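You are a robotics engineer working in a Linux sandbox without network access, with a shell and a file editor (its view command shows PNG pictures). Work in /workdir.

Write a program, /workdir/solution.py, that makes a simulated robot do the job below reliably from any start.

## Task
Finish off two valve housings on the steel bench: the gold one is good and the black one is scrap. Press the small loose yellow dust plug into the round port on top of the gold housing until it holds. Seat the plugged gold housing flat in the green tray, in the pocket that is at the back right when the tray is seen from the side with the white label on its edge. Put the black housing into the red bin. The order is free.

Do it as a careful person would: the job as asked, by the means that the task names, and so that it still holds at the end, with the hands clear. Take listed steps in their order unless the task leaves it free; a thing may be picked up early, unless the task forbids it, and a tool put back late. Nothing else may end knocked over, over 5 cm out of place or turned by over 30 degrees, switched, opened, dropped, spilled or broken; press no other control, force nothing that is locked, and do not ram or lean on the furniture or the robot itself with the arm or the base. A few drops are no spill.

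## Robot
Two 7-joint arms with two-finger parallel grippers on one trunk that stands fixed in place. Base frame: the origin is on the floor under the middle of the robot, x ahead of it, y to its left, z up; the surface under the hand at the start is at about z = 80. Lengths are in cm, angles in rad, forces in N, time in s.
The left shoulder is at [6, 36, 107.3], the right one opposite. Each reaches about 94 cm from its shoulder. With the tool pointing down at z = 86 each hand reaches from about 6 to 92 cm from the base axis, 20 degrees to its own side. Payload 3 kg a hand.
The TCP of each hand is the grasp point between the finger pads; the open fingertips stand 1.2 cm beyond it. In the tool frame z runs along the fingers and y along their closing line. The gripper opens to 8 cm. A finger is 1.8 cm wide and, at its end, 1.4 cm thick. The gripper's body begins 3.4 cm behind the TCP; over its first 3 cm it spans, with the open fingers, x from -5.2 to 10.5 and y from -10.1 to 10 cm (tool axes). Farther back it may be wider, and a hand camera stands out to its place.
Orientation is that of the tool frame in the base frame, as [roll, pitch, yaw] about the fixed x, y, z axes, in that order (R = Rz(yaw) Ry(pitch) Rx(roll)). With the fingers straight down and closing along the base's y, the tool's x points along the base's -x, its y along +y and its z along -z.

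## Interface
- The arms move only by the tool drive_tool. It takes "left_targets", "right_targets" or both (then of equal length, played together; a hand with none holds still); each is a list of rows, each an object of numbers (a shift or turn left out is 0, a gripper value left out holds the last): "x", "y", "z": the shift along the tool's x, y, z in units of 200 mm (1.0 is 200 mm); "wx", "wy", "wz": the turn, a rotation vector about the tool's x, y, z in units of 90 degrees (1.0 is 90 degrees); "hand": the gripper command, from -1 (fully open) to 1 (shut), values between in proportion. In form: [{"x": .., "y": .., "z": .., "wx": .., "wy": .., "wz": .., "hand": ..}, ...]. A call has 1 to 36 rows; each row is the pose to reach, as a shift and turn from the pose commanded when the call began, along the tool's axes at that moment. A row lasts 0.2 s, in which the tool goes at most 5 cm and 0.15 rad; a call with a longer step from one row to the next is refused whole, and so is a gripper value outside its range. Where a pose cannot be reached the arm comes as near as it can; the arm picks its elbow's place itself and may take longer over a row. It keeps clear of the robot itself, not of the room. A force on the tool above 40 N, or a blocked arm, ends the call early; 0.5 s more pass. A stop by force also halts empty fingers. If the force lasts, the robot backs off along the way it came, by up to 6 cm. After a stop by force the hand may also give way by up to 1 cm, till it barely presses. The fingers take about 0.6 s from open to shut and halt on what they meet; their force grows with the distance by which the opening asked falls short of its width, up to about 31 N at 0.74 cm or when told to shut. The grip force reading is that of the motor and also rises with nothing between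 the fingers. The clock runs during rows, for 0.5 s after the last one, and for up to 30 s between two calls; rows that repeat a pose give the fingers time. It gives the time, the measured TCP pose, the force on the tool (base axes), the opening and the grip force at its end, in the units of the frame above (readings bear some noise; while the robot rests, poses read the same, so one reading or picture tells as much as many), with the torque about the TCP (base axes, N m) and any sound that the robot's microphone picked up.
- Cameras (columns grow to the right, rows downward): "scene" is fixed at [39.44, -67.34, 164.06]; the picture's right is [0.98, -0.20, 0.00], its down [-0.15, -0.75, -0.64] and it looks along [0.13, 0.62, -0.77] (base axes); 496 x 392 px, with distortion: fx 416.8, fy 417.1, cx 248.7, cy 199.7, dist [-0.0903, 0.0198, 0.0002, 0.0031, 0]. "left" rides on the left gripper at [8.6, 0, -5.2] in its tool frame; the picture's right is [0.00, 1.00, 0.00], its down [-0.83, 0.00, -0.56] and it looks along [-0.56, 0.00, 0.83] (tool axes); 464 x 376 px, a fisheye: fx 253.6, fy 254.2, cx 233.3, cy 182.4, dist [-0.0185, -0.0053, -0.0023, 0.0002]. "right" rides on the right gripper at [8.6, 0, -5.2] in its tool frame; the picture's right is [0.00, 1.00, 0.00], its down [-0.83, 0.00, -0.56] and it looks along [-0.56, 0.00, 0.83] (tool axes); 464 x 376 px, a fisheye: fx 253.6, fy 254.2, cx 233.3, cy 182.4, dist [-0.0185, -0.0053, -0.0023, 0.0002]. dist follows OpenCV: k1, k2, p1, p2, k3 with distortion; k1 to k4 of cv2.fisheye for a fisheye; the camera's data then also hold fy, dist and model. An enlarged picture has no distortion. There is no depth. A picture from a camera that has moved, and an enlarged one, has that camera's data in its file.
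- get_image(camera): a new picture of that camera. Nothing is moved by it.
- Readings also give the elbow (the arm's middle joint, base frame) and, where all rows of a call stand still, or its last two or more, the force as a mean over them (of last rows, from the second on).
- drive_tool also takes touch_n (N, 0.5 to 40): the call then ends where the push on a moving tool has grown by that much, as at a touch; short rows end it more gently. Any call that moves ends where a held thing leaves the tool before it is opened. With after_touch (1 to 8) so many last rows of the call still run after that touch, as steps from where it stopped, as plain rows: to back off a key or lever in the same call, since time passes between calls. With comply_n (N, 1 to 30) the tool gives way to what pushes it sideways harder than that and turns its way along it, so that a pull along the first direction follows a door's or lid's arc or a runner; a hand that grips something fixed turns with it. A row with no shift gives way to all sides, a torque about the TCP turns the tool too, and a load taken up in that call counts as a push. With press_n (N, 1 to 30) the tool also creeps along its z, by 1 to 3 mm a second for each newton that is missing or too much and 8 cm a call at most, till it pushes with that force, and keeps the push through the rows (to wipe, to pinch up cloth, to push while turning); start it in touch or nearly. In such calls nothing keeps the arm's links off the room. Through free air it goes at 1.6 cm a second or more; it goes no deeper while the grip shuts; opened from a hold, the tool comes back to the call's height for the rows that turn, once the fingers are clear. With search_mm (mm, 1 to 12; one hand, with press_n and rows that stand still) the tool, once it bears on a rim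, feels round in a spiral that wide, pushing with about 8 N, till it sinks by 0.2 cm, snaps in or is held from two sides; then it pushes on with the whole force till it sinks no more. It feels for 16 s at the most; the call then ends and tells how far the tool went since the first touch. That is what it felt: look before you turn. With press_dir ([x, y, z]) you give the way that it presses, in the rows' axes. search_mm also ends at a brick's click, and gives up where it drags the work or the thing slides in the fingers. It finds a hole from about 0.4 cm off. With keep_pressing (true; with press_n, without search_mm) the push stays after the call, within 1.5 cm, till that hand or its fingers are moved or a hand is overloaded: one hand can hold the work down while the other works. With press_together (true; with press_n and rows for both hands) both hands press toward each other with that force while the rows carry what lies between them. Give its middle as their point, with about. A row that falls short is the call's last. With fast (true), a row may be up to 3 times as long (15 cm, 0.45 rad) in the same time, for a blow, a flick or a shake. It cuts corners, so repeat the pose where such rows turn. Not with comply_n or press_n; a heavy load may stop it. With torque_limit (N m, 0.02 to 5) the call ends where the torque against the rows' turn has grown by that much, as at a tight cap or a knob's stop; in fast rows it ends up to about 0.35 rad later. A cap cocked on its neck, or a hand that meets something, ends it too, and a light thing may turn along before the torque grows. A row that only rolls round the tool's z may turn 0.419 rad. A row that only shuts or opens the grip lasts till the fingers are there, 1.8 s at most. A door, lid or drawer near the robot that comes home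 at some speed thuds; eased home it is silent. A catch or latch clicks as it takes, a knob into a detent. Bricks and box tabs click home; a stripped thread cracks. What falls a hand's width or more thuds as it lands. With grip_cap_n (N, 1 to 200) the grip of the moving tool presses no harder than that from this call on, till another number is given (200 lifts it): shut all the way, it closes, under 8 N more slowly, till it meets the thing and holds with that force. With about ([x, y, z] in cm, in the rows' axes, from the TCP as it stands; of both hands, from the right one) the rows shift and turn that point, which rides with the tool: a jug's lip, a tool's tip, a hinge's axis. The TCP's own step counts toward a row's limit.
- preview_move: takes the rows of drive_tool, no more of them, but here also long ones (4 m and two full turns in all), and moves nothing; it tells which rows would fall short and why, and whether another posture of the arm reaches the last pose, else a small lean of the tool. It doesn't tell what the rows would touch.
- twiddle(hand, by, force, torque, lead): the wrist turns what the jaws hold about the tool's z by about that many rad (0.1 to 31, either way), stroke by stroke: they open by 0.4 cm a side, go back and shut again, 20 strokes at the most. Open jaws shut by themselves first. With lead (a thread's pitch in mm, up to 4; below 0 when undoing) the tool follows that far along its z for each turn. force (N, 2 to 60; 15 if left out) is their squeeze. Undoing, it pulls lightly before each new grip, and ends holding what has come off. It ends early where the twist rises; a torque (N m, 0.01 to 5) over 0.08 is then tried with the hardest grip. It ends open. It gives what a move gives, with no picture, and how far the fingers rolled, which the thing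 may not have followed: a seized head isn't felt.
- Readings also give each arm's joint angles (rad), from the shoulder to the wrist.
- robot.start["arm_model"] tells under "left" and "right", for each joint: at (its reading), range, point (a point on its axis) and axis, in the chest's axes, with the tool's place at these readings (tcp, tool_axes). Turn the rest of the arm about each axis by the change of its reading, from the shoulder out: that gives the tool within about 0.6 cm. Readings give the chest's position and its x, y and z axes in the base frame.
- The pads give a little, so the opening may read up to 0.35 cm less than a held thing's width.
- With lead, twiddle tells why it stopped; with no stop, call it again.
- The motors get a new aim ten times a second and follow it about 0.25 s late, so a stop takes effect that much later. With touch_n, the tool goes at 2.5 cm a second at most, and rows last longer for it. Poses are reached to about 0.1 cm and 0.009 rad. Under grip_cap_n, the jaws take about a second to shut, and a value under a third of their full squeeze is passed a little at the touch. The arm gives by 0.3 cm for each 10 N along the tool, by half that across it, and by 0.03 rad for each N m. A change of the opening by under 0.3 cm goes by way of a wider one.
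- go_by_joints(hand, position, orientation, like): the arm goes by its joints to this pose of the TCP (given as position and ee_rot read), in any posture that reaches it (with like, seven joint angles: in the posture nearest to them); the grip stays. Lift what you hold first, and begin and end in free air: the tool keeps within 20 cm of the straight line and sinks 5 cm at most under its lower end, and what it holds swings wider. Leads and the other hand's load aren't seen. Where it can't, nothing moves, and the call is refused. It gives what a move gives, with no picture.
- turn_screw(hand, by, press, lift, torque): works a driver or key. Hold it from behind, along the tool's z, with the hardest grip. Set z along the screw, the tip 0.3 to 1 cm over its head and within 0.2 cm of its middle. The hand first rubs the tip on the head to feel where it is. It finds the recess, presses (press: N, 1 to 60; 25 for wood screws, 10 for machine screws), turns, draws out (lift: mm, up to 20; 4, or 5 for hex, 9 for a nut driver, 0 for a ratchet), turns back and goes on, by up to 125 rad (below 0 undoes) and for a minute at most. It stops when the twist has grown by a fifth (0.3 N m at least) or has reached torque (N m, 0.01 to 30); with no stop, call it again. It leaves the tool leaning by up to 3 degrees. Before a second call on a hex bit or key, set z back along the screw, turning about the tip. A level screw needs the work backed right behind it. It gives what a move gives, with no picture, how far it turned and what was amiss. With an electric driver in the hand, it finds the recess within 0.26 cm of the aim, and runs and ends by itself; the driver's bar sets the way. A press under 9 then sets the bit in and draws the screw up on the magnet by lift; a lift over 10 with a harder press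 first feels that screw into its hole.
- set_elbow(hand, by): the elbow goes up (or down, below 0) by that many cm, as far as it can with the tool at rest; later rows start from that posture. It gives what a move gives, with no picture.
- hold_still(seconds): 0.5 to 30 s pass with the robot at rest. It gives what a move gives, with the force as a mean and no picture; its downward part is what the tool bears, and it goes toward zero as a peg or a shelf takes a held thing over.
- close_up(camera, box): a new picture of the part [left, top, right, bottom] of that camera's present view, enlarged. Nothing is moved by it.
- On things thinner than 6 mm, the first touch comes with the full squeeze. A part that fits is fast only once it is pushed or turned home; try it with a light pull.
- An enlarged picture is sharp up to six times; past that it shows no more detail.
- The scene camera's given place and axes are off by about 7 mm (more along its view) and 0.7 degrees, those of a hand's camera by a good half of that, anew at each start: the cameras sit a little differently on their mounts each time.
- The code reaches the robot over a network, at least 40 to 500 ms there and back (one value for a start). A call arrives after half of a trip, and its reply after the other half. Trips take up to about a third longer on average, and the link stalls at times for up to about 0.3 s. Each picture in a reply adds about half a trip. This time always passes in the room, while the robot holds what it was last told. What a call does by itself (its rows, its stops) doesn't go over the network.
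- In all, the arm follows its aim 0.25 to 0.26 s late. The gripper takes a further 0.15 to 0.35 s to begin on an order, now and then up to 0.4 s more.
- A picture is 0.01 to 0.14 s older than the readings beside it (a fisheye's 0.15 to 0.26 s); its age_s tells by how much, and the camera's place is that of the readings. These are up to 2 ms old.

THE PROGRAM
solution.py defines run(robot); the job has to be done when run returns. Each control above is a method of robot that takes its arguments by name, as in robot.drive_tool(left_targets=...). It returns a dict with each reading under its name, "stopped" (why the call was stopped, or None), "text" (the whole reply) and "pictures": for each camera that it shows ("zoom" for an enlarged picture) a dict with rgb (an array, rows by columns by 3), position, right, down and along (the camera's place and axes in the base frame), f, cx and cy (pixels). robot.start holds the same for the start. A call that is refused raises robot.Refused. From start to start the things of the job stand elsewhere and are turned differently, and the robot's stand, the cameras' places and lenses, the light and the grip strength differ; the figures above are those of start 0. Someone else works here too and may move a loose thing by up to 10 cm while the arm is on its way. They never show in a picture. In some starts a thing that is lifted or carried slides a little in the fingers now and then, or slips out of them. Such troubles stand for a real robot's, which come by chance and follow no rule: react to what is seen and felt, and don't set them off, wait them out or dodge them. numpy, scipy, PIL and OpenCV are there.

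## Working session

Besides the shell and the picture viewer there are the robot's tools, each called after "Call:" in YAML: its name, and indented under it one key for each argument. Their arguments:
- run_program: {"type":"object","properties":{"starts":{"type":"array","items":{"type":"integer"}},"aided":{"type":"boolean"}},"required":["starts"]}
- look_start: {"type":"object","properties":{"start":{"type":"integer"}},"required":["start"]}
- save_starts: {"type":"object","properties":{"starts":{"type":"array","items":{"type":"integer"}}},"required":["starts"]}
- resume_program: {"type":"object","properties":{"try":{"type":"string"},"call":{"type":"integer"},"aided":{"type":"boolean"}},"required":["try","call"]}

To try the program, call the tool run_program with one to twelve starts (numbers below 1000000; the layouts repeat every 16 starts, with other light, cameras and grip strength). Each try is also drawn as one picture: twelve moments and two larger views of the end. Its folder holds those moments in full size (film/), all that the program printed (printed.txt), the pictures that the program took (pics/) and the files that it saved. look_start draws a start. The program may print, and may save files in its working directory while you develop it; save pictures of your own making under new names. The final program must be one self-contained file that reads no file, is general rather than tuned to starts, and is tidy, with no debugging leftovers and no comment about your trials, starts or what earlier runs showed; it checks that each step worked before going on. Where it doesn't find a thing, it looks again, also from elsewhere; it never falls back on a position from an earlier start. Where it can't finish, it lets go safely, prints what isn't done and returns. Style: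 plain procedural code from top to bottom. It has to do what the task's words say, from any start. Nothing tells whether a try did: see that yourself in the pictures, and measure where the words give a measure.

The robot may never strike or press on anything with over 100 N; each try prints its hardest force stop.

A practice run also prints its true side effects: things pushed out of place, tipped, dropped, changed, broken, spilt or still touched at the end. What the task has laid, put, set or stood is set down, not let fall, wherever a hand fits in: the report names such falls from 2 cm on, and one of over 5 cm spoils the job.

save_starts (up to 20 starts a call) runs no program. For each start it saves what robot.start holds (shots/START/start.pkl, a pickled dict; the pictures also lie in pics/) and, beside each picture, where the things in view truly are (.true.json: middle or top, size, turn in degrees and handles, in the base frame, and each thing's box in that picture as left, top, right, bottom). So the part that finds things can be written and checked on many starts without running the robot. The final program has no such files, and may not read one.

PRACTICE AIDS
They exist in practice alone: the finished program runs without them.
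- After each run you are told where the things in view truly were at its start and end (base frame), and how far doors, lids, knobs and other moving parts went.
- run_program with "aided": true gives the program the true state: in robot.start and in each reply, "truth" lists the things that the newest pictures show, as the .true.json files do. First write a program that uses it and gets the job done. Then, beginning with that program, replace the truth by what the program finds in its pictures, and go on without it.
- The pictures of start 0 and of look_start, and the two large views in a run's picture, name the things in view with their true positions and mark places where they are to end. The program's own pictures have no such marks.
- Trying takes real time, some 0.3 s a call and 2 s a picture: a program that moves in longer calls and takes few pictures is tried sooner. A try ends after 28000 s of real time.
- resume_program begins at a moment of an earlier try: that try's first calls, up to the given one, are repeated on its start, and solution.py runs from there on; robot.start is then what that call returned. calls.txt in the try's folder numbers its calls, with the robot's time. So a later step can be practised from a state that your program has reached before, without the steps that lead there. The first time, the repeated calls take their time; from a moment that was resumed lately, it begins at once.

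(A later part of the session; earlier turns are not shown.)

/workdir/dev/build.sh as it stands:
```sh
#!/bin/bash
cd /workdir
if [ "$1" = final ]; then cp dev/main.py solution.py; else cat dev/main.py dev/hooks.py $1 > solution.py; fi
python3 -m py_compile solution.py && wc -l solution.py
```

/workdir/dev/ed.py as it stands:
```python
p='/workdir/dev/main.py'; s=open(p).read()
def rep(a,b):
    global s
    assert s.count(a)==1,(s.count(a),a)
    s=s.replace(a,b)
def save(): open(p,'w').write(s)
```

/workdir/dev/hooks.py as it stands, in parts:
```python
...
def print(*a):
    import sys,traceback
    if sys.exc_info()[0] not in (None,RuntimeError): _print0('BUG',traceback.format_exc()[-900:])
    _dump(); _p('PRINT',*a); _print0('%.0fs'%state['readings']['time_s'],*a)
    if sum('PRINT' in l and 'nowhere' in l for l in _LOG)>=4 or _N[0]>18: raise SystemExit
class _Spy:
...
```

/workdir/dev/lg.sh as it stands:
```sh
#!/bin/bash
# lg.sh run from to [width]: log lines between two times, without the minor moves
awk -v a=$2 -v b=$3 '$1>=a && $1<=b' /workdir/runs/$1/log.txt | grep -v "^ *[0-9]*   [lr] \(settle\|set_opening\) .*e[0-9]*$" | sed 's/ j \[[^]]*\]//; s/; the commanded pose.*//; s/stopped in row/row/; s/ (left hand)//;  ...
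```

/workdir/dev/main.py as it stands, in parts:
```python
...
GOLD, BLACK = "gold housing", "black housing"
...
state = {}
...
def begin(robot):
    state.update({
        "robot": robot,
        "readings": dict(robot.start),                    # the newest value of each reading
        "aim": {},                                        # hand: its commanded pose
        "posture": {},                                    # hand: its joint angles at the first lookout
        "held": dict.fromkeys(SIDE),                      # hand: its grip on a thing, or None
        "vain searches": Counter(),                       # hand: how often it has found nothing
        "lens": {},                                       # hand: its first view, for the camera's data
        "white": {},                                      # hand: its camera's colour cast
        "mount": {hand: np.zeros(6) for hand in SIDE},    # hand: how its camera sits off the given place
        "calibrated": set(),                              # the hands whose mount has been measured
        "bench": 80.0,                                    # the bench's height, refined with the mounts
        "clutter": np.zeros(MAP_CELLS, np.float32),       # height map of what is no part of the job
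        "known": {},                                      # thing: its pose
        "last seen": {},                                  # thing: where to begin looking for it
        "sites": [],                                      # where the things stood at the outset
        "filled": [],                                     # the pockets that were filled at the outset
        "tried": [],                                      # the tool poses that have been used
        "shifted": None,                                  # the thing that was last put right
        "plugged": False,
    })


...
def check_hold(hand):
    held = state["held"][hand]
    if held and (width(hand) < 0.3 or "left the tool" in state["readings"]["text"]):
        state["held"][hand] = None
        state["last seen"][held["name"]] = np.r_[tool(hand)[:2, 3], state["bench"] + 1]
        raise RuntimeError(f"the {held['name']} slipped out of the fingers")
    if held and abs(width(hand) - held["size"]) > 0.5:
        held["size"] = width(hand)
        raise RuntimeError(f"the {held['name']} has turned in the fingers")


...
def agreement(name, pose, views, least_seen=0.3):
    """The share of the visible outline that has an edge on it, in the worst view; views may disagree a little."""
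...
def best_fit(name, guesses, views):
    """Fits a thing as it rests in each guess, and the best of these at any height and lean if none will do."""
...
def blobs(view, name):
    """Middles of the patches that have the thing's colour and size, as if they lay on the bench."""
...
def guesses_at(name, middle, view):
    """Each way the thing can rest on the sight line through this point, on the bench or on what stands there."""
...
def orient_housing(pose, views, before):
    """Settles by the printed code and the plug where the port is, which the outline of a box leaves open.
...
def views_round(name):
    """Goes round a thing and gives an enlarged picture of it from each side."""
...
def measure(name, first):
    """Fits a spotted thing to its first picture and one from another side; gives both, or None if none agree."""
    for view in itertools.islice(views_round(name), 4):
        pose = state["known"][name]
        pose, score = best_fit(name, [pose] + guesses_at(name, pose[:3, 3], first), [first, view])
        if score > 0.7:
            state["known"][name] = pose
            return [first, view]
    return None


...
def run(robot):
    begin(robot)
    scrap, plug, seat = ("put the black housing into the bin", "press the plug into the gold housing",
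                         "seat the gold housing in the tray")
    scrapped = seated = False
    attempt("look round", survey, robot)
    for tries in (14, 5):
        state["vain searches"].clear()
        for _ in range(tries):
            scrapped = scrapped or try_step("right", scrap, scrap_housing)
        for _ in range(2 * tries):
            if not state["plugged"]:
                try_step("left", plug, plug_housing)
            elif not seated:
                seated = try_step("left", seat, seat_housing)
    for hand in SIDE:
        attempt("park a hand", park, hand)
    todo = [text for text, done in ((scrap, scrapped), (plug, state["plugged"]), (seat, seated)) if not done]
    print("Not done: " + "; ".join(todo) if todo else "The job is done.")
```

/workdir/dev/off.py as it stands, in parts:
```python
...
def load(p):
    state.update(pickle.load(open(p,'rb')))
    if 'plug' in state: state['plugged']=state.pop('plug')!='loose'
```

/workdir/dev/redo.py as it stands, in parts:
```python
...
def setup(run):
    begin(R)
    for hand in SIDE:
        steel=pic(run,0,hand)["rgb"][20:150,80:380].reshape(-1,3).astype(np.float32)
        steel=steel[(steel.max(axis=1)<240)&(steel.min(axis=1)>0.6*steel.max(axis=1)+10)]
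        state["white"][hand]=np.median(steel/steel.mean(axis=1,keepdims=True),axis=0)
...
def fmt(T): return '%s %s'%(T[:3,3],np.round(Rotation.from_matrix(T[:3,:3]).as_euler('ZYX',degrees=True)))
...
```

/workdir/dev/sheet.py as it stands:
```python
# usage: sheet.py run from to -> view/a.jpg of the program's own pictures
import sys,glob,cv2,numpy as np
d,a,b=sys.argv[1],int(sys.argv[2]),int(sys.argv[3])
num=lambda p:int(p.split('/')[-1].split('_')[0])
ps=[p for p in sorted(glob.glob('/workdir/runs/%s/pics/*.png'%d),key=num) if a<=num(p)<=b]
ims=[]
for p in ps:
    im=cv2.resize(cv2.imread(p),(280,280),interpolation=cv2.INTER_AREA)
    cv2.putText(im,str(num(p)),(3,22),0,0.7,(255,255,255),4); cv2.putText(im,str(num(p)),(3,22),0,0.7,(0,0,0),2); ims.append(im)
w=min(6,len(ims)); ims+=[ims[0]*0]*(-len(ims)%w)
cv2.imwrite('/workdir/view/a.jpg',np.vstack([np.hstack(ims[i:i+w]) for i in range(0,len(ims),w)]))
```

View /workdir/view/a.jpg

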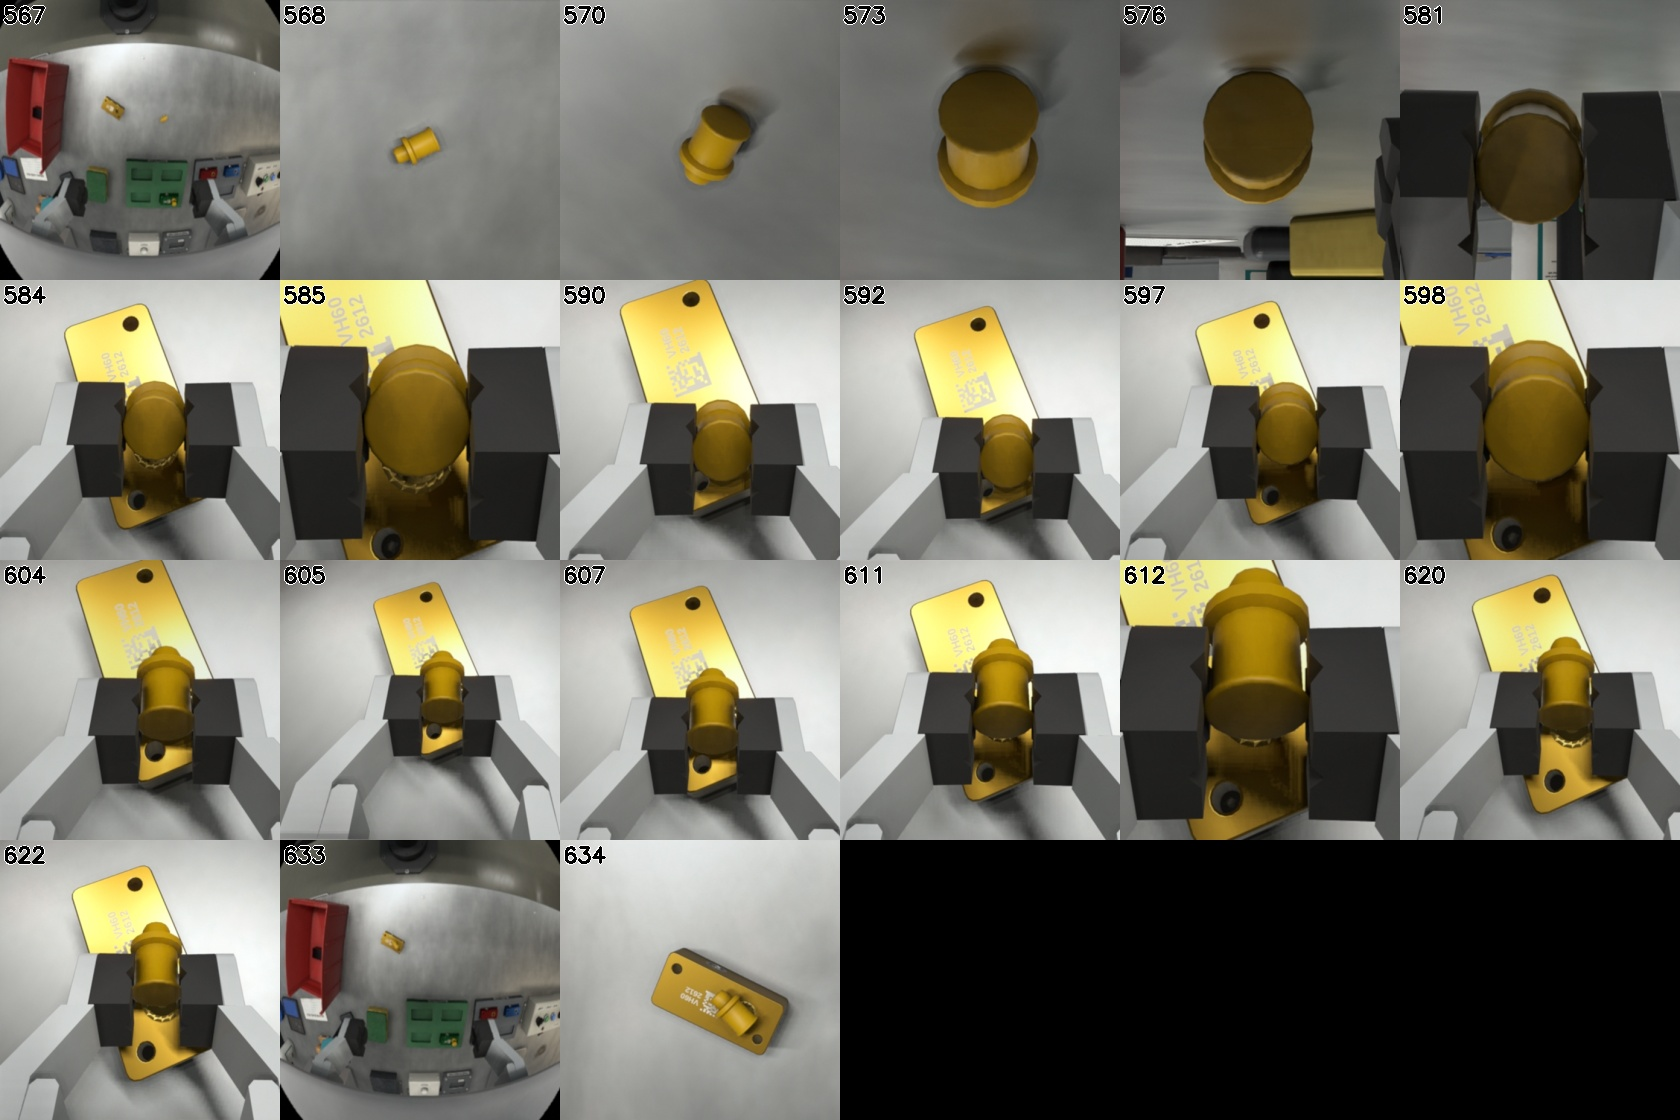

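```bash
cd /workdir && for d in runs/03[4589]_start* runs/041_start*; do sed "s|^|$(basename $d) |" $d/printed.txt; done | grep -v "The job is done" | sed 's/ Could not.*this time//' | sort | uniq -c | cut -c1-150; python3 - <<'E'
import glob,re,collections
c=collections.Counter(); low=[]
for p in glob.glob('/workdir/runs/0[23]*/log.txt'):
    for l in open(p):
        m=re.search(r'#\d+ measure (\w+) .*? S([\d.]+) ?(err\[[^]]*\])?',l)
        if m:
            s=float(m[2]); c[m[1],'<.7' if s<=.7 else '<.85' if s<=.85 else 'hi']+=1
            if .7<s<=.85: low.append((p.split('/')[-2],l.strip()[:120]))
print(sorted(c.items()))
for x in low[-45:]: print(*x)
E
```

```text
      1 034_start100: the black housing slipped out of the fingers
      1 034_start102: the black housing is no longer where it was seen
      1 034_start104: the black housing is no longer where it was seen
      1 034_start107: the gold housing slipped out of the fingers
      1 035_start109: the black housing slipped out of the fingers
      2 035_start109: the gold housing slipped out of the fingers
      2 035_start110: the gold housing slipped out of the fingers
      2 035_start110: the plug slipped out of the fingers
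      1 035_start111: the gold housing has turned in the fingers
      1 035_start115: the black housing is no longer where it was seen
      2 038_start117: the black housing slipped out of the fingers
      1 038_start118: the black housing is no longer where it was seen
      1 038_start118: the black housing slipped out of the fingers
      1 038_start118: the gold housing is no longer where it was seen
      1 038_start118: the plug slipped out of the fingers
      2 038_start119: the black housing slipped out of the fingers
      1 038_start120: the black housing is no longer where it was seen
      1 038_start122: the gold housing slipped out of the fingers
      1 038_start123: the black housing is no longer where it was seen
      1 039_start124: the black housing slipped out of the fingers
      1 039_start124: the gold housing slipped out of the fingers
      1 039_start125: the black housing is no longer where it was seen
      1 039_start125: the right hand met something on its way down
      1 039_start126: the black housing is no longer where it was seen
      1 039_start129: the black housing slipped out of the fingers
      1 039_start129: the gold housing slipped out of the fingers
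      1 039_start129: the plug is not where it was in the fingers
      1 041_start132: the gold housing slipped out of the fingers
      1 041_start133: the black housing slipped out of the fingers
      1 041_start133: the gold housing slipped out of the fingers
      1 041_start134: the black housing is no longer where it was seen
      1 041_start138: the black housing slipped out of the fingers
      3 041_start138: the fingers closed to 0.0 cm, not on the gold housing
      2 041_start138: the gold housing is no longer where it was seen
      1 041_start138: the gold housing slipped out of the fingers
      1 041_start138: the left hand did not get to its goal (it is not where it was sent)
      1 041_start138: the plug has shifted too far in the fingers
     10 041_start138: the plug slipped out of the fingers
[(('black', '<.7'), 16), (('black', '<.85'), 2), (('black', 'hi'), 31), (('gold', '<.7'), 7), (('gold', '<.85'), 3), (('gold', 'hi'), 466), (('plug', '<.7'), 211), (('plug', '<.85'), 35), (('plug', 'hi'), 262)]
020_start11 230 #42 measure gold [58.83 11.76 81.08][16 0 0] S0.75 err[-0.1 0.2 0] T(-164.0,0)
025_start43 352 #59 measure plug [70.44 -3.05 80.72][-102 86 -180] S0.78 err[-0.2 -0.2 0] T(170.0,93)
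026_start45 134 #26 measure plug [58.87 17.98 81.05][3 0 0] S0.85 err[-0.1 0 0] T(-90.0,0)
020_start15 277 #81 measure plug [48.92 18.05 81.1][-4 0 0] S0.82 err[-0.1 0 0.1] T(-90.0,0)
024_start26 117 #24 measure plug [53.94 22.91 81.06][8 0 0] S0.81 err[-0.1 -0.1 0.1] T(-90.0,0)
021_start15 137 #38 measure plug [48.93 18.08 81.05][-8 0 0] S0.80 err[-0.1 0.1 0] T(-90.0,0)
020_start12 120 #29 measure black [46.97 -23.73 81.08][16 0 0] S0.74 err[-0.1 0 0] T(-164.0,180)
020_start12 120 #30 measure black [46.97 -23.73 81.07][16 0 0] S0.74 err[-0.1 0 0] T(-164.0,180)
020_start12 192 #46 measure plug [53.96 17.91 81.06][16 0 0] S0.82 err[0 -0.1 0.1] T(-90.0,0)
033_start80 111 #22 measure plug [53.71 18.07 81.09][-10 0 0] S0.79 err[-0.3 0.1 0.1] T(-90.0,0)
021_start12 116 #28 measure plug [53.93 17.92 81.18][19 0 0] S0.82 err[-0.1 -0.1 0.2] T(-90.0,0)
032_start65 157 #30 measure plug [65.68 3.84 80.86][-50 86 180] S0.81 err[0.1 -0.2 0.2] T(76.0,93)
022_start26 220 #39 measure plug [53.99 22.85 80.98][1 0 0] S0.82 err[0 -0.2 0] T(-90.0,0)
030_start60 430 #66 measure plug [55.9 1.37 80.67][-72 86 -180] S0.78 err[-0.1 -0.1 0] T(-160.0,93)
030_start60 512 #78 measure plug [56.39 0.15 80.69][-72 86 -180] S0.76 err[-0.1 -0.2 0] T(-161.0,93)
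030_start60 551 #85 measure plug [56.36 0.14 80.66][-71 86 -180] S0.78 err[-0.1 -0.2 0] T(-161.0,93)
030_start60 590 #90 measure plug [56.18 0.1 80.66][-64 86 180] S0.85 err[-0.1 -0.1 0] T(-153.0,93)
030_start60 632 #97 measure plug [56.2 0.08 80.64][-64 86 180] S0.85 err[-0.1 -0.1 -0.1] T(-153.0,93)
030_start60 672 #102 measure plug [56.51 -0.31 80.66][-63 86 180] S0.84 err[-0.1 -0.1 0] T(-152.0,93)
030_start60 756 #114 measure plug [56.65 -0.57 80.67][-64 86 -180] S0.83 err[-0.1 -0.2 0] T(-153.0,93)
022_start25 109 #21 measure plug [53.94 13.02 81.05][-5 0 0] S0.85 err[-0.1 0 0.1] T(-90.0,0)
025_start42 224 #35 measure gold [43.85 12.7 81.01][84 0 0] S0.83 err[0.1 -0.1 -0.1] T(84.0,0)
025_start42 326 #48 measure gold [43.81 12.64 80.99][84 0 0] S0.85 err[0.1 -0.1 -0.1] T(83.0,0)
029_start52 43 #17 measure plug [49.11 17.93 81.03][0 0 0] S0.85 err[0.1 -0.1 0] T(-90.0,0)
032_start68 679 #89 measure plug [44.99 -3.84 80.75][-149 86 180] S0.85 err[0.1 -0.1 0] T(127.0,93)
020_start14 120 #34 measure plug [53.97 22.86 81.41][3 1 -178] S0.76 err[0 -0.1 0.4] T(-90.0,0)
020_start14 184 #44 measure plug [53.96 22.85 81.4][-11 0 -178] S0.80 err[0 -0.2 0.4] T(-90.0,0)
020_start14 249 #54 measure plug [53.98 22.86 81.33][32 -1 -178] S0.75 err[0 -0.1 0.3] T(-90.0,0)
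020_start14 313 #64 measure plug [53.97 22.86 81.42][-91 2 179] S0.80 err[0 -0.1 0.4] T(-90.0,0)
020_start14 430 #76 measure plug [51.45 23.53 80.67][-71 85 123] S0.80 err[-0.1 -0.1 0] T(-105.0,93)
020_start14 430 #77 measure plug [51.45 23.53 80.66][-71 85 123] S0.80 err[-0.1 -0.1 0] T(-105.0,93)
020_start14 567 #98 measure plug [54.76 21.24 80.68][-59 84 -125] S0.71 err[0 -0.2 0] T(156.0,93)
020_start14 634 #108 measure plug [54.79 21.29 80.74][-113 86 180] S0.76 err[-0.1 -0.1 0] T(154.0,93)
020_start14 634 #109 measure plug [54.79 21.29 80.73][-113 86 180] S0.76 err[-0.1 -0.1 0] T(154.0,93)
020_start14 700 #117 measure plug [54.93 21.31 80.69][-114 86 -180] S0.76 err[-0.1 -0.1 0] T(154.0,93)
020_start14 700 #118 measure plug [54.94 21.3 80.67][-114 86 -180] S0.78 err[-0.1 -0.1 0] T(154.0,93)
020_start14 763 #126 measure plug [54.84 21.39 80.67][-114 86 -180] S0.73 err[-0.1 -0.1 0] T(154.0,93)
020_start14 763 #127 measure plug [54.86 21.38 80.64][-113 86 -180] S0.82 err[0 -0.1 -0.1] T(154.0,93)
020_start14 836 #139 measure plug [54.86 21.35 80.68][-36 77 -104] S0.82 err[0 -0.1 0] T(154.0,93)
020_start14 908 #151 measure plug [54.84 21.36 80.64][-34 73 -102] S0.82 err[-0.1 -0.1 -0.1] T(155.0,93)
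```

```bash
cd /workdir/dev && cat > e5.py <<'E'
from ed import *
rep('''    """Fits a spotted thing to its first picture and one from another side; gives both, or None if none agree."""
    for view in itertools.islice(views_round(name), 4):
        pose = state["known"][name]
        pose, score = best_fit(name, [pose] + guesses_at(name, pose[:3, 3], first), [first, view])
        if score > 0.7:
            state["known"][name] = pose
            return [first, view]
    return None
''','''    """Fits a spotted thing to pairs of pictures from different sides; gives the best pair, or None if none agrees.

    Glare can hide part of a thing in any one picture, so a fair match is taken only if no good one turns up.
    """
    least, pair, earlier = 0.7, None, [first]
    for view in itertools.islice(views_round(name), 4):
        for other in earlier:
            pose = state["known"][name]
            pose, score = best_fit(name, [pose] + guesses_at(name, pose[:3, 3], first), [other, view])
            if score > least:
                state["known"][name], least, pair = pose, score, [other, view]
            if least > 0.88:
                return pair
        earlier = [first, view]
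    return pair
''')
rep('''        state["held"][hand] = None
        state["last seen"][held["name"]] = np.r_''','''        state["held"][hand] = state["shifted"] = None
        state["last seen"][held["name"]] = np.r_''')
rep('''# the thing that was last put right
''','''# the thing that was last put right, if nothing fell since
''')
rep('for tries in (14, 5):','for tries in (20, 8):')
save()
E
PYTHONPATH=. python3 e5.py && cat > t17.py <<'E'
from redo import *
import pickle,time
run='041_start138'; setup(run)
true,st=pickle.load(open('/tmp/s138.pkl','rb')); state.update(st)
for f,ns in ((142,(144,147,149,151)),(142,(151,149,147,144)),(173,(175,177,180,182)),(223,(225,228,230,232)),(247,(250,252,254,256)),(277,(279,282,284,286)),(300,(302,304,307,309)),(329,(331,333,335,338))):
    first=view(run,f); mid=min(blobs(first,GOLD),key=lambda p:norm(p-true[:3,3]))
    pose,s=best_fit(GOLD,guesses_at(GOLD,mid,first),[first]); state['known'][GOLD]=pose
    used=[]
    M.views_round=lambda name:(used.append(n) or view(run,n) for n in ns)
    t=time.time(); pair=measure(GOLD,first)
    p=orient_housing(state['known'][GOLD],pair,None)
    print(f,'spot',fmt(pose),'->',used,fmt(p),'%.2f'%agreement(GOLD,p,pair),'%.1fs'%(time.time()-t))
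print('true',fmt(true))
E
python3 t17.py; awk 'length>120' main.py | head
```

```text
142 spot [44.02 13.81 82.93] [-55.  90. -49.] -> [144, 147] [43.67 12.66 80.96] [84.  0.  0.] 1.00 1.8s
142 spot [44.02 13.81 82.93] [-55.  90. -49.] -> [151, 149] [43.7  12.67 80.88] [84.  3.  0.] 1.00 1.8s
173 spot [44.04 13.78 82.93] [-58.  90. -51.] -> [175, 177] [43.66 12.66 80.97] [84.  0. -0.] 1.00 1.7s
223 spot [44.02 13.83 82.93] [-68.  90. -61.] -> [225, 228] [43.66 12.68 80.95] [84. -0.  0.] 1.00 1.8s
247 spot [44.03 13.81 82.93] [-55.  90. -49.] -> [250, 252] [43.69 12.65 80.95] [84.  0.  0.] 1.00 1.7s
277 spot [44.04 13.82 82.93] [-55.  90. -49.] -> [279, 282] [43.69 12.67 80.97] [84.  0.  0.] 1.00 1.8s
300 spot [43.98 13.82 82.93] [-74.  90. -67.] -> [302, 304] [43.68 12.65 80.95] [84.  0.  0.] 1.00 1.6s
329 spot [44.01 13.82 82.93] [-70.  90. -63.] -> [331, 333] [43.65 12.68 80.96] [84. -0.  0.] 1.00 1.6s
true [43.69 12.69 80.99] [84. -0.  0.]
```

```bash
cd /workdir && sed -i 's/_N\[0\]>18/_N[0]>30/' dev/hooks.py && dev/build.sh
```

```text
1677 solution.py
```

Call:
run_program:
  starts: [138,110,118,122]
  aided: true

```text
start 138: the program ran to its end; ended at 421 s after 243 calls; force stops 0; side effects: none; picture: runs/042_start138/film.png
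truly, at the start (base frame, cm): valve housing middle [43.8, 12.8, 81.1], turned 84.0 degrees; green tray fourth pocket top [79.6, 10.2, 80.8], turned -92.0 degrees; valve housing middle [45.6, 1.4, 81.1], turned 155.0 degrees; reject bin top [54.4, -20.5, 80.4], turned 75.0 degrees; reject bin middle [54.4, -20.5, 86.2], turned 75.0 degrees; dust plug middle [54.0, 23.0, 81.0], turned -90.0 degrees; code reader middle [77.4, -14.9, 88.3], turned -160.0 degrees; valve housing middle [72.5, 32.2, 81.9], turned -88.0 degrees; dust plug middle [79.8, 20.9, 83.5], turned -92.0 degrees; valve housing middle [72.3, 41.6, 81.9], turned -88.0 degrees; valve housing middle [79.7, 32.4, 81.9], turned -88.0 degrees; part tray middle [76.0, 37.0, 80.8], turned -88.0 degrees; valve housing middle [80.0, 19.6, 81.9], turned -92.0 degrees; part tray middle [76.2, 15.0, 80.8], turned -92.0 degrees; cell lamp switch middle [74.5, 53.2, 86.7], turned to 90.0 degrees (shut 0.0, open 90.0); sponge middle [76.0, -4.0, 81.6]
truly, at the end (base frame, cm): valve housing middle [79.8, 11.0, 81.9], turned -91.0 degrees; green tray fourth pocket top [79.6, 11.1, 80.8], turned -91.0 degrees; valve housing middle [55.8, -23.5, 81.5], turned 167.0 degrees; reject bin top [54.4, -20.5, 80.4], turned 75.0 degrees; reject bin middle [54.4, -20.5, 86.2], turned 75.0 degrees; cell lamp switch middle [74.5, 53.2, 86.7], turned to 90.0 degrees (shut 0.0, open 90.0); valve housing middle [72.3, 41.6, 81.9], turned -88.0 degrees; valve housing middle [72.5, 32.2, 81.9], turned -88.0 degrees
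truly, parts that move: cell lamp switch turns from 0 (shut) to 90 (open) degrees: 90 at the start, 90 to 90 on the way, 90 at the end; tools drawer slides from 0 (shut) to 400 (open) mm: 0 at the start, 0 to 0 on the way, 0 at the end; ultrasonic bath timer knob turns from 0 (shut) to 270 (open) degrees: 0 at the start, 0 to 0 on the way, 0 at the end; start button slides from 0 (shut) to 4 (open) mm: -0 at the start, -0 to -0 on the way, -0 at the end; reset button slides from 0 (shut) to 4 (open) mm: -0 at the start, -0 to -0 on the way, -0 at the end; test button slides from 0 (shut) to 4 (open) mm: -0 at the start, -0 to -0 on the way, -0 at the end; parts scale tare button slides from 0 (shut) to 2 (open) mm: -0 at the start, -0 to -0 on the way, -0 at the end
51s Could not put the black housing into the bin this time: the black housing slipped out of the fingers
239s Could not seat the gold housing in the tray this time: the gold housing has turned in the fingers
293s Could not seat the gold housing in the tray this time: the gold housing slipped out of the fingers
421s The job is done.

start 110: the program ran to its end; ended at 237 s after 151 calls; force stops 0; side effects: none; picture: runs/042_start110/film.png
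truly, at the start (base frame, cm): valve housing middle [50.8, 4.3, 81.1], turned 19.0 degrees; green tray fourth pocket top [79.6, 10.2, 80.8], turned -92.0 degrees; valve housing middle [60.0, -2.7, 81.1], turned -159.0 degrees; reject bin top [52.4, -26.2, 80.4], turned -119.0 degrees; reject bin middle [52.4, -26.2, 86.2], turned -119.0 degrees; code reader middle [77.4, -14.9, 88.3], turned -160.0 degrees; dust plug middle [54.0, 23.0, 81.0], turned -90.0 degrees; route card middle [74.0, -32.0, 80.1], turned -87.0 degrees
truly, at the end (base frame, cm): valve housing middle [79.7, 10.2, 81.9], turned 88.0 degrees; green tray fourth pocket top [79.6, 10.2, 80.8], turned -92.0 degrees; valve housing middle [49.9, -26.1, 81.5], turned -120.0 degrees; reject bin top [52.4, -26.2, 80.4], turned -119.0 degrees; reject bin middle [52.4, -26.2, 86.2], turned -119.0 degrees; cell lamp switch middle [74.5, 53.2, 86.7], turned to 90.0 degrees (shut 0.0, open 90.0); valve housing middle [72.3, 41.6, 81.9], turned -88.0 degrees; valve housing middle [72.5, 32.2, 81.9], turned -88.0 degrees
truly, parts that move: cell lamp switch turns from 0 (shut) to 90 (open) degrees: 90 at the start, 90 to 90 on the way, 90 at the end; gauge plunger slides from 0 (shut) to 29 (open) mm: -0 at the start, -0 to -0 on the way, -0 at the end; test button slides from 0 (shut) to 4 (open) mm: -0 at the start, -0 to -0 on the way, -0 at the end; tools drawer slides from 0 (shut) to 400 (open) mm: 0 at the start, 0 to 0 on the way, 0 at the end; start button slides from 0 (shut) to 4 (open) mm: -0 at the start, -0 to -0 on the way, -0 at the end; reset button slides from 0 (shut) to 4 (open) mm: -0 at the start, -0 to -0 on the way, -0 at the end; tester clamp turns from 0 (shut) to 100 (open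) degrees: 100 at the start, 100 to 100 on the way, 100 at the end
166s Could not seat the gold housing in the tray this time: the gold housing slipped out of the fingers
237s The job is done.

start 118: the program ran to its end; ended at 290 s after 153 calls; force stops 0; side effects: none; picture: runs/042_start118/film.png
truly, at the start (base frame, cm): valve housing middle [59.5, 2.4, 81.1], turned 107.0 degrees; green tray fourth pocket top [74.6, 10.2, 80.8], turned -92.0 degrees; valve housing middle [39.8, -2.1, 81.1], turned 43.0 degrees; reject bin top [54.0, -23.3, 80.4], turned 2.0 degrees; code reader middle [72.4, -14.9, 88.3], turned -160.0 degrees; reject bin middle [54.0, -23.3, 86.2], turned 2.0 degrees; rubber stamp middle [80.0, -29.0, 83.9], turned -86.0 degrees; route card middle [69.0, -32.0, 80.1], turned -87.0 degrees; sponge middle [71.0, -4.0, 81.6]; gauge plunger middle [96.5, -5.0, 98.0], slid to -0.0 (shut 0.0, open 2.9); bath lid middle [99.2, -32.0, 95.6], turned -90.0 degrees; ultrasonic bath timer knob middle [90.6, -35.0, 83.2], turned to 0.0 degrees (shut 0.0, open 270.0); ink pad middle [73.0, -47.0, 80.8], turned -93.0 degrees; valve housing middle [67.5, 32.2, 81.9], turned -89.0 degrees; degreaser pump middle [105.7, -38.0, 112.5], slid to -0.0 (shut 0.0, open 2.0); dust plug middle [49.0, 23.0, 81.0], turned -90.0 degrees
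truly, at the end (base frame, cm): valve housing middle [74.7, 10.1, 81.9], turned 89.0 degrees; green tray fourth pocket top [74.6, 10.2, 80.8], turned -92.0 degrees; valve housing middle [53.1, -25.8, 81.5], turned -177.0 degrees; reject bin top [54.0, -23.3, 80.4], turned 2.0 degrees; reject bin middle [54.0, -23.3, 86.2], turned 2.0 degrees; cell lamp switch middle [69.5, 53.2, 86.7], turned to 90.0 degrees (shut 0.0, open 90.0); valve housing middle [67.3, 41.6, 81.9], turned -89.0 degrees; valve housing middle [67.5, 32.2, 81.9], turned -89.0 degrees; start button middle [69.5, 58.2, 86.2], slid to -0.0 (shut 0.0, open 0.4); part tray middle [71.0, 37.0, 80.8], turned -89.0 degrees; ink pad middle [73.0, -47.0, 80.8], turned -93.0 degrees; route card middle [69.0, -32.0, 80.1], turned -87.0 degrees; reset button middle [69.5, 62.8, 86.2], slid to -0.0 (shut 0.0, open 0.4)
truly, parts that move: gauge plunger slides from 0 (shut) to 29 (open) mm: -0 at the start, -0 to -0 on the way, -0 at the end; ultrasonic bath timer knob turns from 0 (shut) to 270 (open) degrees: 0 at the start, 0 to 0 on the way, 0 at the end; degreaser pump slides from 0 (shut) to 20 (open) mm: -0 at the start, -0 to -0 on the way, -0 at the end; cell lamp switch turns from 0 (shut) to 90 (open) degrees: 90 at the start, 90 to 90 on the way, 90 at the end; start button slides from 0 (shut) to 4 (open) mm: -0 at the start, -0 to -0 on the way, -0 at the end; reset button slides from 0 (shut) to 4 (open) mm: -0 at the start, -0 to -0 on the way, -0 at the end; test button slides from 0 (shut) to 4 (open) mm: -0 at the start, -0 to -0 on the way, -0 at the end; tester clamp turns from 0 (shut) to 100 (open) degrees: 100 at the start, 100 to 100 on the way, 100 at the end
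210s Could not seat the gold housing in the tray this time: the gold housing slipped out of the fingers
289s The job is done.

start 122: the program ran to its end; ended at 301 s after 155 calls; force stops 0; side effects: none; picture: runs/042_start122/film.png
truly, at the start (base frame, cm): valve housing middle [43.8, 12.8, 81.1], turned 84.0 degrees; green tray fourth pocket top [79.6, 10.2, 80.8], turned -92.0 degrees; valve housing middle [45.6, 1.4, 81.1], turned 155.0 degrees; reject bin top [54.4, -20.5, 80.4], turned 75.0 degrees; code reader middle [77.4, -14.9, 88.3], turned -160.0 degrees; reject bin middle [54.4, -20.5, 86.2], turned 75.0 degrees; dust plug middle [54.0, 23.0, 81.0], turned -90.0 degrees; route card middle [74.0, -32.0, 80.1], turned -87.0 degrees; rubber stamp middle [85.0, -29.0, 83.9], turned -86.0 degrees; sponge middle [76.0, -4.0, 81.6]
truly, at the end (base frame, cm): valve housing middle [79.5, 10.1, 81.9], turned 88.0 degrees; green tray fourth pocket top [79.6, 10.1, 80.8], turned -92.0 degrees; valve housing middle [56.5, -22.4, 81.5], turned -105.0 degrees; reject bin middle [54.4, -20.5, 86.2], turned 75.0 degrees; cell lamp switch middle [74.5, 53.2, 86.7], turned to 90.0 degrees (shut 0.0, open 90.0); valve housing middle [72.3, 41.6, 81.9], turned -89.0 degrees; valve housing middle [72.5, 32.2, 81.9], turned -89.0 degrees
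truly, parts that move: cell lamp switch turns from 0 (shut) to 90 (open) degrees: 90 at the start, 90 to 90 on the way, 90 at the end; tools drawer slides from 0 (shut) to 400 (open) mm: 0 at the start, 0 to 0 on the way, 0 at the end; ultrasonic bath timer knob turns from 0 (shut) to 270 (open) degrees: 0 at the start, 0 to 0 on the way, 0 at the end; start button slides from 0 (shut) to 4 (open) mm: -0 at the start, -0 to -0 on the way, -0 at the end; reset button slides from 0 (shut) to 4 (open) mm: -0 at the start, -0 to -0 on the way, -0 at the end; test button slides from 0 (shut) to 4 (open) mm: -0 at the start, -0 to -0 on the way, -0 at the end; tester clamp turns from 0 (shut) to 100 (open) degrees: 100 at the start, 100 to 100 on the way, 100 at the end; gauge plunger slides from 0 (shut) to 29 (open) mm: -0 at the start, -0 to -0 on the way, -0 at the end
213s Could not seat the gold housing in the tray this time: the gold housing slipped out of the fingers
301s The job is done.
```

```bash
cd /workdir && dev/lg.sh 042_start138 195 421 165 | grep -v "views_round\|go_to_lookout" | cut -c1-165 | head -120
```

```text
  195   l travel 20 [53.6 10.3 110.9 -21.4 14.3 -0.2] w 8.0 e1
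  196   l travel 5 [55 10.1 114 0 15.1 0] w 8.0 e1
  196 #39 spot tray [76.11 14.82 80.76][88 0 0] S0.90 err[-0.1 -0.2 0] T(-92.0,0)  
  196 #40 spot gold [44.15 13.91 82.97][-59 90 -51] S1.00 err[0.3 1 1.9] T(82.0,0)  
  196 #41 spot gold [72.14 -5.34 82.97][68 90 -107] S0.55 err[16.3 18.2 1.5] T(167.0,0)  
  203   l travel 11 [45.5 21.2 96 -40 -9.8 -0.1] w 8.0 e1
  203 #42 measure gold [43.67 12.81 80.97][82 0 0] S0.60 err[-0.1 -0.1 -0.1] T(82.0,0)  
  209   l travel 13 [48.6 15.6 100 20 10.1 -0.2] w 8.0 e1
  209 #43 measure gold [43.71 12.82 80.99][82 0 0] S0.60 err[-0.1 -0.1 -0.1] T(82.0,0)  
  209 #44 measure gold [43.69 12.82 80.98][82 0 0] S1.00 err[-0.1 -0.1 -0.1] T(82.0,0)  
  220   l travel 9 [43.6 12.9 86.7 -8.3 -7.2 0.1] w 8.0 e1
  220 #45 confirm gold [43.73 12.79 80.96][82 0 0] S1.00 err[-0.1 -0.1 -0.1] T(82.0,0)  
  221   l grasp 3 [43.6 12.7 85.7 -8.3 -7.2 0.1] w 8.0 e1
  224   l feel 10 [43.6 12.8 82.5 -8.3 -7.2 0.1] w 8.0 e2
  224 #46 confirm gold [43.74 12.79 80.99][82 0 0] S1.00 err[-0.1 -0.1 -0.1] T(82.0,0)  
  228   l squeeze 4 [43.5 12.9 82.3 -8.3 -7.3 0.1] w 5.96 e2
  230   l rise 4 [43.5 12.9 84.9 -8.3 -7.2 0.1] w 5.96 e2
  234   l travel 20 [74.5 10.3 88.1 -3 -7.3 0.1] w 5.96 e3
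  236   l travel 5 [79.4 9.9 87.1 -2 -7.4 0.3] w 5.96 e2
  236 #47 confirm tray [76.13 14.91 80.74][-92 0 0] S0.97 err[-0.1 -0.1 -0.1] T(-92.0,0)  
  236 #48 measure_load gold [79.57 9.79 85.74][88 0 -2] S0.99 err[0 -0.1 -0.2] T(88.0,0)  inhand [-0.03 -0.12 1.37][90 0 -175]
  239 PRINT Could not seat the gold housing in the tray this time: the gold housing has turned in the fingers
  244   l travel 23 [43.7 12.8 92 -8 -5.3 0.3] w 1.2 e1
  248   l feel 17 [43.7 12.9 85.7 -8 -5.3 0.4] w 1.2 e2
  251   l feel 20 [43.6 13 83.8 -8 -5.3 0.3] w 1.2 e2 !! row 12: TOUCH
  254   l rise 4 [43.6 13 88.9 -8 -5.3 0.3] w 2.82 e1
  258   l travel 9 [55 10.2 114.2 -0.2 14.9 0.1] w 8.02 e1
  258 #49 spot tray [76.05 15.65 80.77][89 0 0] S0.90 err[-0.1 -0.2 0] T(-91.0,0)  
  258 #50 spot gold [44.11 15.1 82.97][-50 90 -43] S1.00 err[0.3 0.9 1.9] T(83.0,0)  
  258 #51 spot gold [70.07 -3.75 81.03][-96 0 0] S0.39 err[14.3 19.7 -0.5] T(167.0,0)  
  264   l travel 11 [45.3 22.4 95.7 -38.9 -10.2 -0.2] w 8.02 e2
  264 #52 measure gold [43.68 14.12 80.98][83 0 0] S0.77 err[-0.1 -0.1 -0.1] T(83.0,0)  
  270   l travel 13 [48 15.8 98.2 19.6 9.8 -0.2] w 8.02 e1
  270 #53 measure gold [43.7 14.14 80.97][82 0 0] S0.77 err[-0.1 -0.1 -0.1] T(83.0,0)  
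  270 #54 measure gold [43.69 14.14 80.99][83 0 0] S1.00 err[-0.1 -0.1 -0.1] T(83.0,0)  
  282   l travel 20 [44.1 16.2 86.7 -97.6 -7.1 -0.4] w 5.21 e1
  282 #55 confirm gold [43.7 14.08 80.99][83 0 0] S1.00 err[-0.1 -0.1 -0.1] T(83.0,0)  
  283   l grasp 3 [44 16.1 85.6 -97.6 -7.1 -0.4] w 5.21 e1
  286   l feel 10 [44 16 82.6 -97.6 -7.1 -0.4] w 5.21 e2
  286 #56 confirm gold [43.72 14.09 80.98][83 0 0] S1.00 err[-0.1 -0.1 -0.1] T(83.0,0)  
  290   l squeeze 4 [44 16.1 82.3 -97.6 -7.1 -0.4] w 2.75 e2
  291   l rise 4 [43.9 16.1 84.8 -97.6 -7 -0.4] w 2.75 e1
  293   l travel 20 [47.7 15.8 91.8 -97 -11.1 -0.3] w 0.0 F [0 0 -2] e0 !! row 7: the held thing left the tool
  293 PRINT Could not seat the gold housing in the tray this time: the gold housing slipped out of the fingers
  296   l rise 4 [47.4 15.8 97 -97.1 -11.1 -0.4] w 1.58 e2
  302   l travel 19 [55 9.7 113.9 0 15.1 -0.4] w 7.96 e2
  302 #57 spot tray [76.09 15.66 80.78][89 0 0] S0.90 err[0 -0.1 0] T(-91.0,0)  
  302 #58 spot gold [47.65 18.77 81.37][84 0 90] S0.95 err[-0.1 -0.1 0] T(84.0,90)  
  306   l travel 10 [48.1 25.9 94.6 -32.7 -9.6 -0.2] w 7.96 e2
  306 #59 measure gold [47.61 18.77 81.31][84 0 90] S0.94 err[-0.1 -0.1 -0.1] T(84.0,90)  
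  327   l travel 15 [48.5 18.6 87.2 -5.8 56.1 -0.5] w 7.96 e4
  327 #60 confirm gold [47.63 18.78 81.31][84 0 90] S0.97 err[-0.1 -0.1 -0.1] T(84.0,90)  
  328   l grasp 3 [48.6 18.7 86.3 -5.8 56.1 -0.5] w 7.96 e4
  331   l feel 10 [48.6 18.8 83 -5.8 56.1 -0.5] w 7.96 e5
  331 #61 confirm gold [47.61 18.78 81.31][84 0 90] S0.88 err[-0.1 -0.1 -0.1] T(84.0,90)  
  336   l squeeze 4 [48.5 18.7 82.6 -5.9 56.1 -0.4] w 5.96 e5
  338   l rise 4 [48.6 18.6 85.3 -5.8 56.1 -0.5] w 5.96 e5
  342   l travel 20 [52.5 19 88.4 -47.1 -11.7 -0.2] w 5.96 F [-2 0 0] e2
  346   l travel 15 [57.9 19.7 85.2 -103.8 -34.6 0.1] w 5.96 e13
  350   l feel 21 [57.8 19.8 82.1 -103.8 -34.7 0] w 5.96 e14 !! row 18: TOUCH
  353   l rise 4 [57.8 19.9 87.2 -103.7 -34.7 0] w 7.55 e13
  358   l travel 23 [55 9.8 113.9 0.1 14.8 -0.1] w 7.55 e4
  360 #62 spot tray [76.07 15.65 80.77][89 0 0] S0.90 err[0 -0.2 0] T(-91.0,0)  
  360 #63 spot gold [57.43 18.54 81.03][-14 0 0] S1.00 err[-0.1 -0.2 -0.1] T(-14.0,0)  
  365   l travel 10 [57.4 25.8 93.9 -28.7 -10.1 0.2] w 7.55 e0
  365 #64 measure gold [57.42 18.56 80.96][-14 0 0] S1.00 err[-0.1 -0.1 -0.1] T(-14.0,0)  
  371   l travel 6 [57.1 18.4 86.7 -14.3 -0.2 0.1] w 5.14 e1
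  371 #65 confirm gold [57.42 18.55 80.98][-14 0 0] S1.00 err[-0.1 -0.2 -0.1] T(-14.0,0)  
  372   l grasp 3 [57.2 18.5 85.8 -14.3 -0.2 0.1] w 5.14 e1
  375   l feel 10 [57.5 18.5 82.4 -14.3 -0.2 0.1] w 5.14 e1
  375 #66 confirm gold [57.42 18.54 80.99][-14 0 0] S1.00 err[-0.1 -0.2 -0.1] T(-14.0,0)  
  380   l squeeze 4 [57.4 18.6 82.2 -14.3 -0.2 0.1] w 2.75 e1
  382   l rise 4 [57.4 18.9 84.8 -14.3 -0.2 0.1] w 2.75 F [0 0 -2] e1
  385   l travel 15 [79.4 10.8 87 -91.6 -0.3 -0.1] w 2.79 e4
  385 #67 confirm tray [76.05 15.72 80.73][-91 0 0] S0.98 err[-0.1 -0.1 -0.1] T(-91.0,0)  
  385 #68 measure_load gold [79.26 10.75 85.86][-92 -2 0] S0.98 err[-0.1 0 0] T(-92.0,0)  inhand [-0.06 -0.11 1.18][-179 1 -180]
  391   l feel 14 [79.8 11 83.1 -90.7 0.9 0.4] w 2.79 e3 !! row 10: TOUCH
  393   l rise 4 [79.9 10.9 88.2 -90.7 0.9 0.4] w 4.36 e3
  399   l travel 17 [55.2 9.6 113.8 0.1 14.9 0] w 7.96 e0
  399 #69 spot tray [76.09 15.64 80.77][89 0 0] S0.90 err[0 -0.2 0] T(-91.0,0)  
  399 #70 spot gold [79.73 10.81 81.83][-91 0 0] S0.89 err[-0.1 -0.2 -0.1] T(-91.0,0)  
  406   l travel 11 [79.8 18.1 94.6 -28.7 -10.1 -0.2] w 7.96 e2
  406 #71 measure gold [79.69 10.86 81.79][-91 0 0] S1.00 err[-0.1 -0.1 -0.1] T(-91.0,0)  
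  415   l travel 5 [74.9 13.4 89.9 -25.8 -24.8 -0.2] w 7.96 e2
  417   l travel 6 [74.2 11.2 90.3 -0.9 -25 -0.2] w 7.96 e3
  417 LOOK 2
  421   l travel 15 [45.7 39.6 116.5 0.2 0 -0.3] w 7.96 e6
  421 PRINT The job is done.
  421 REAL 322 CPU 83
```

```bash
cd /workdir && cp dev/main.py dev/main_v7.py && dev/build.sh final
```

```text
1583 solution.py
```

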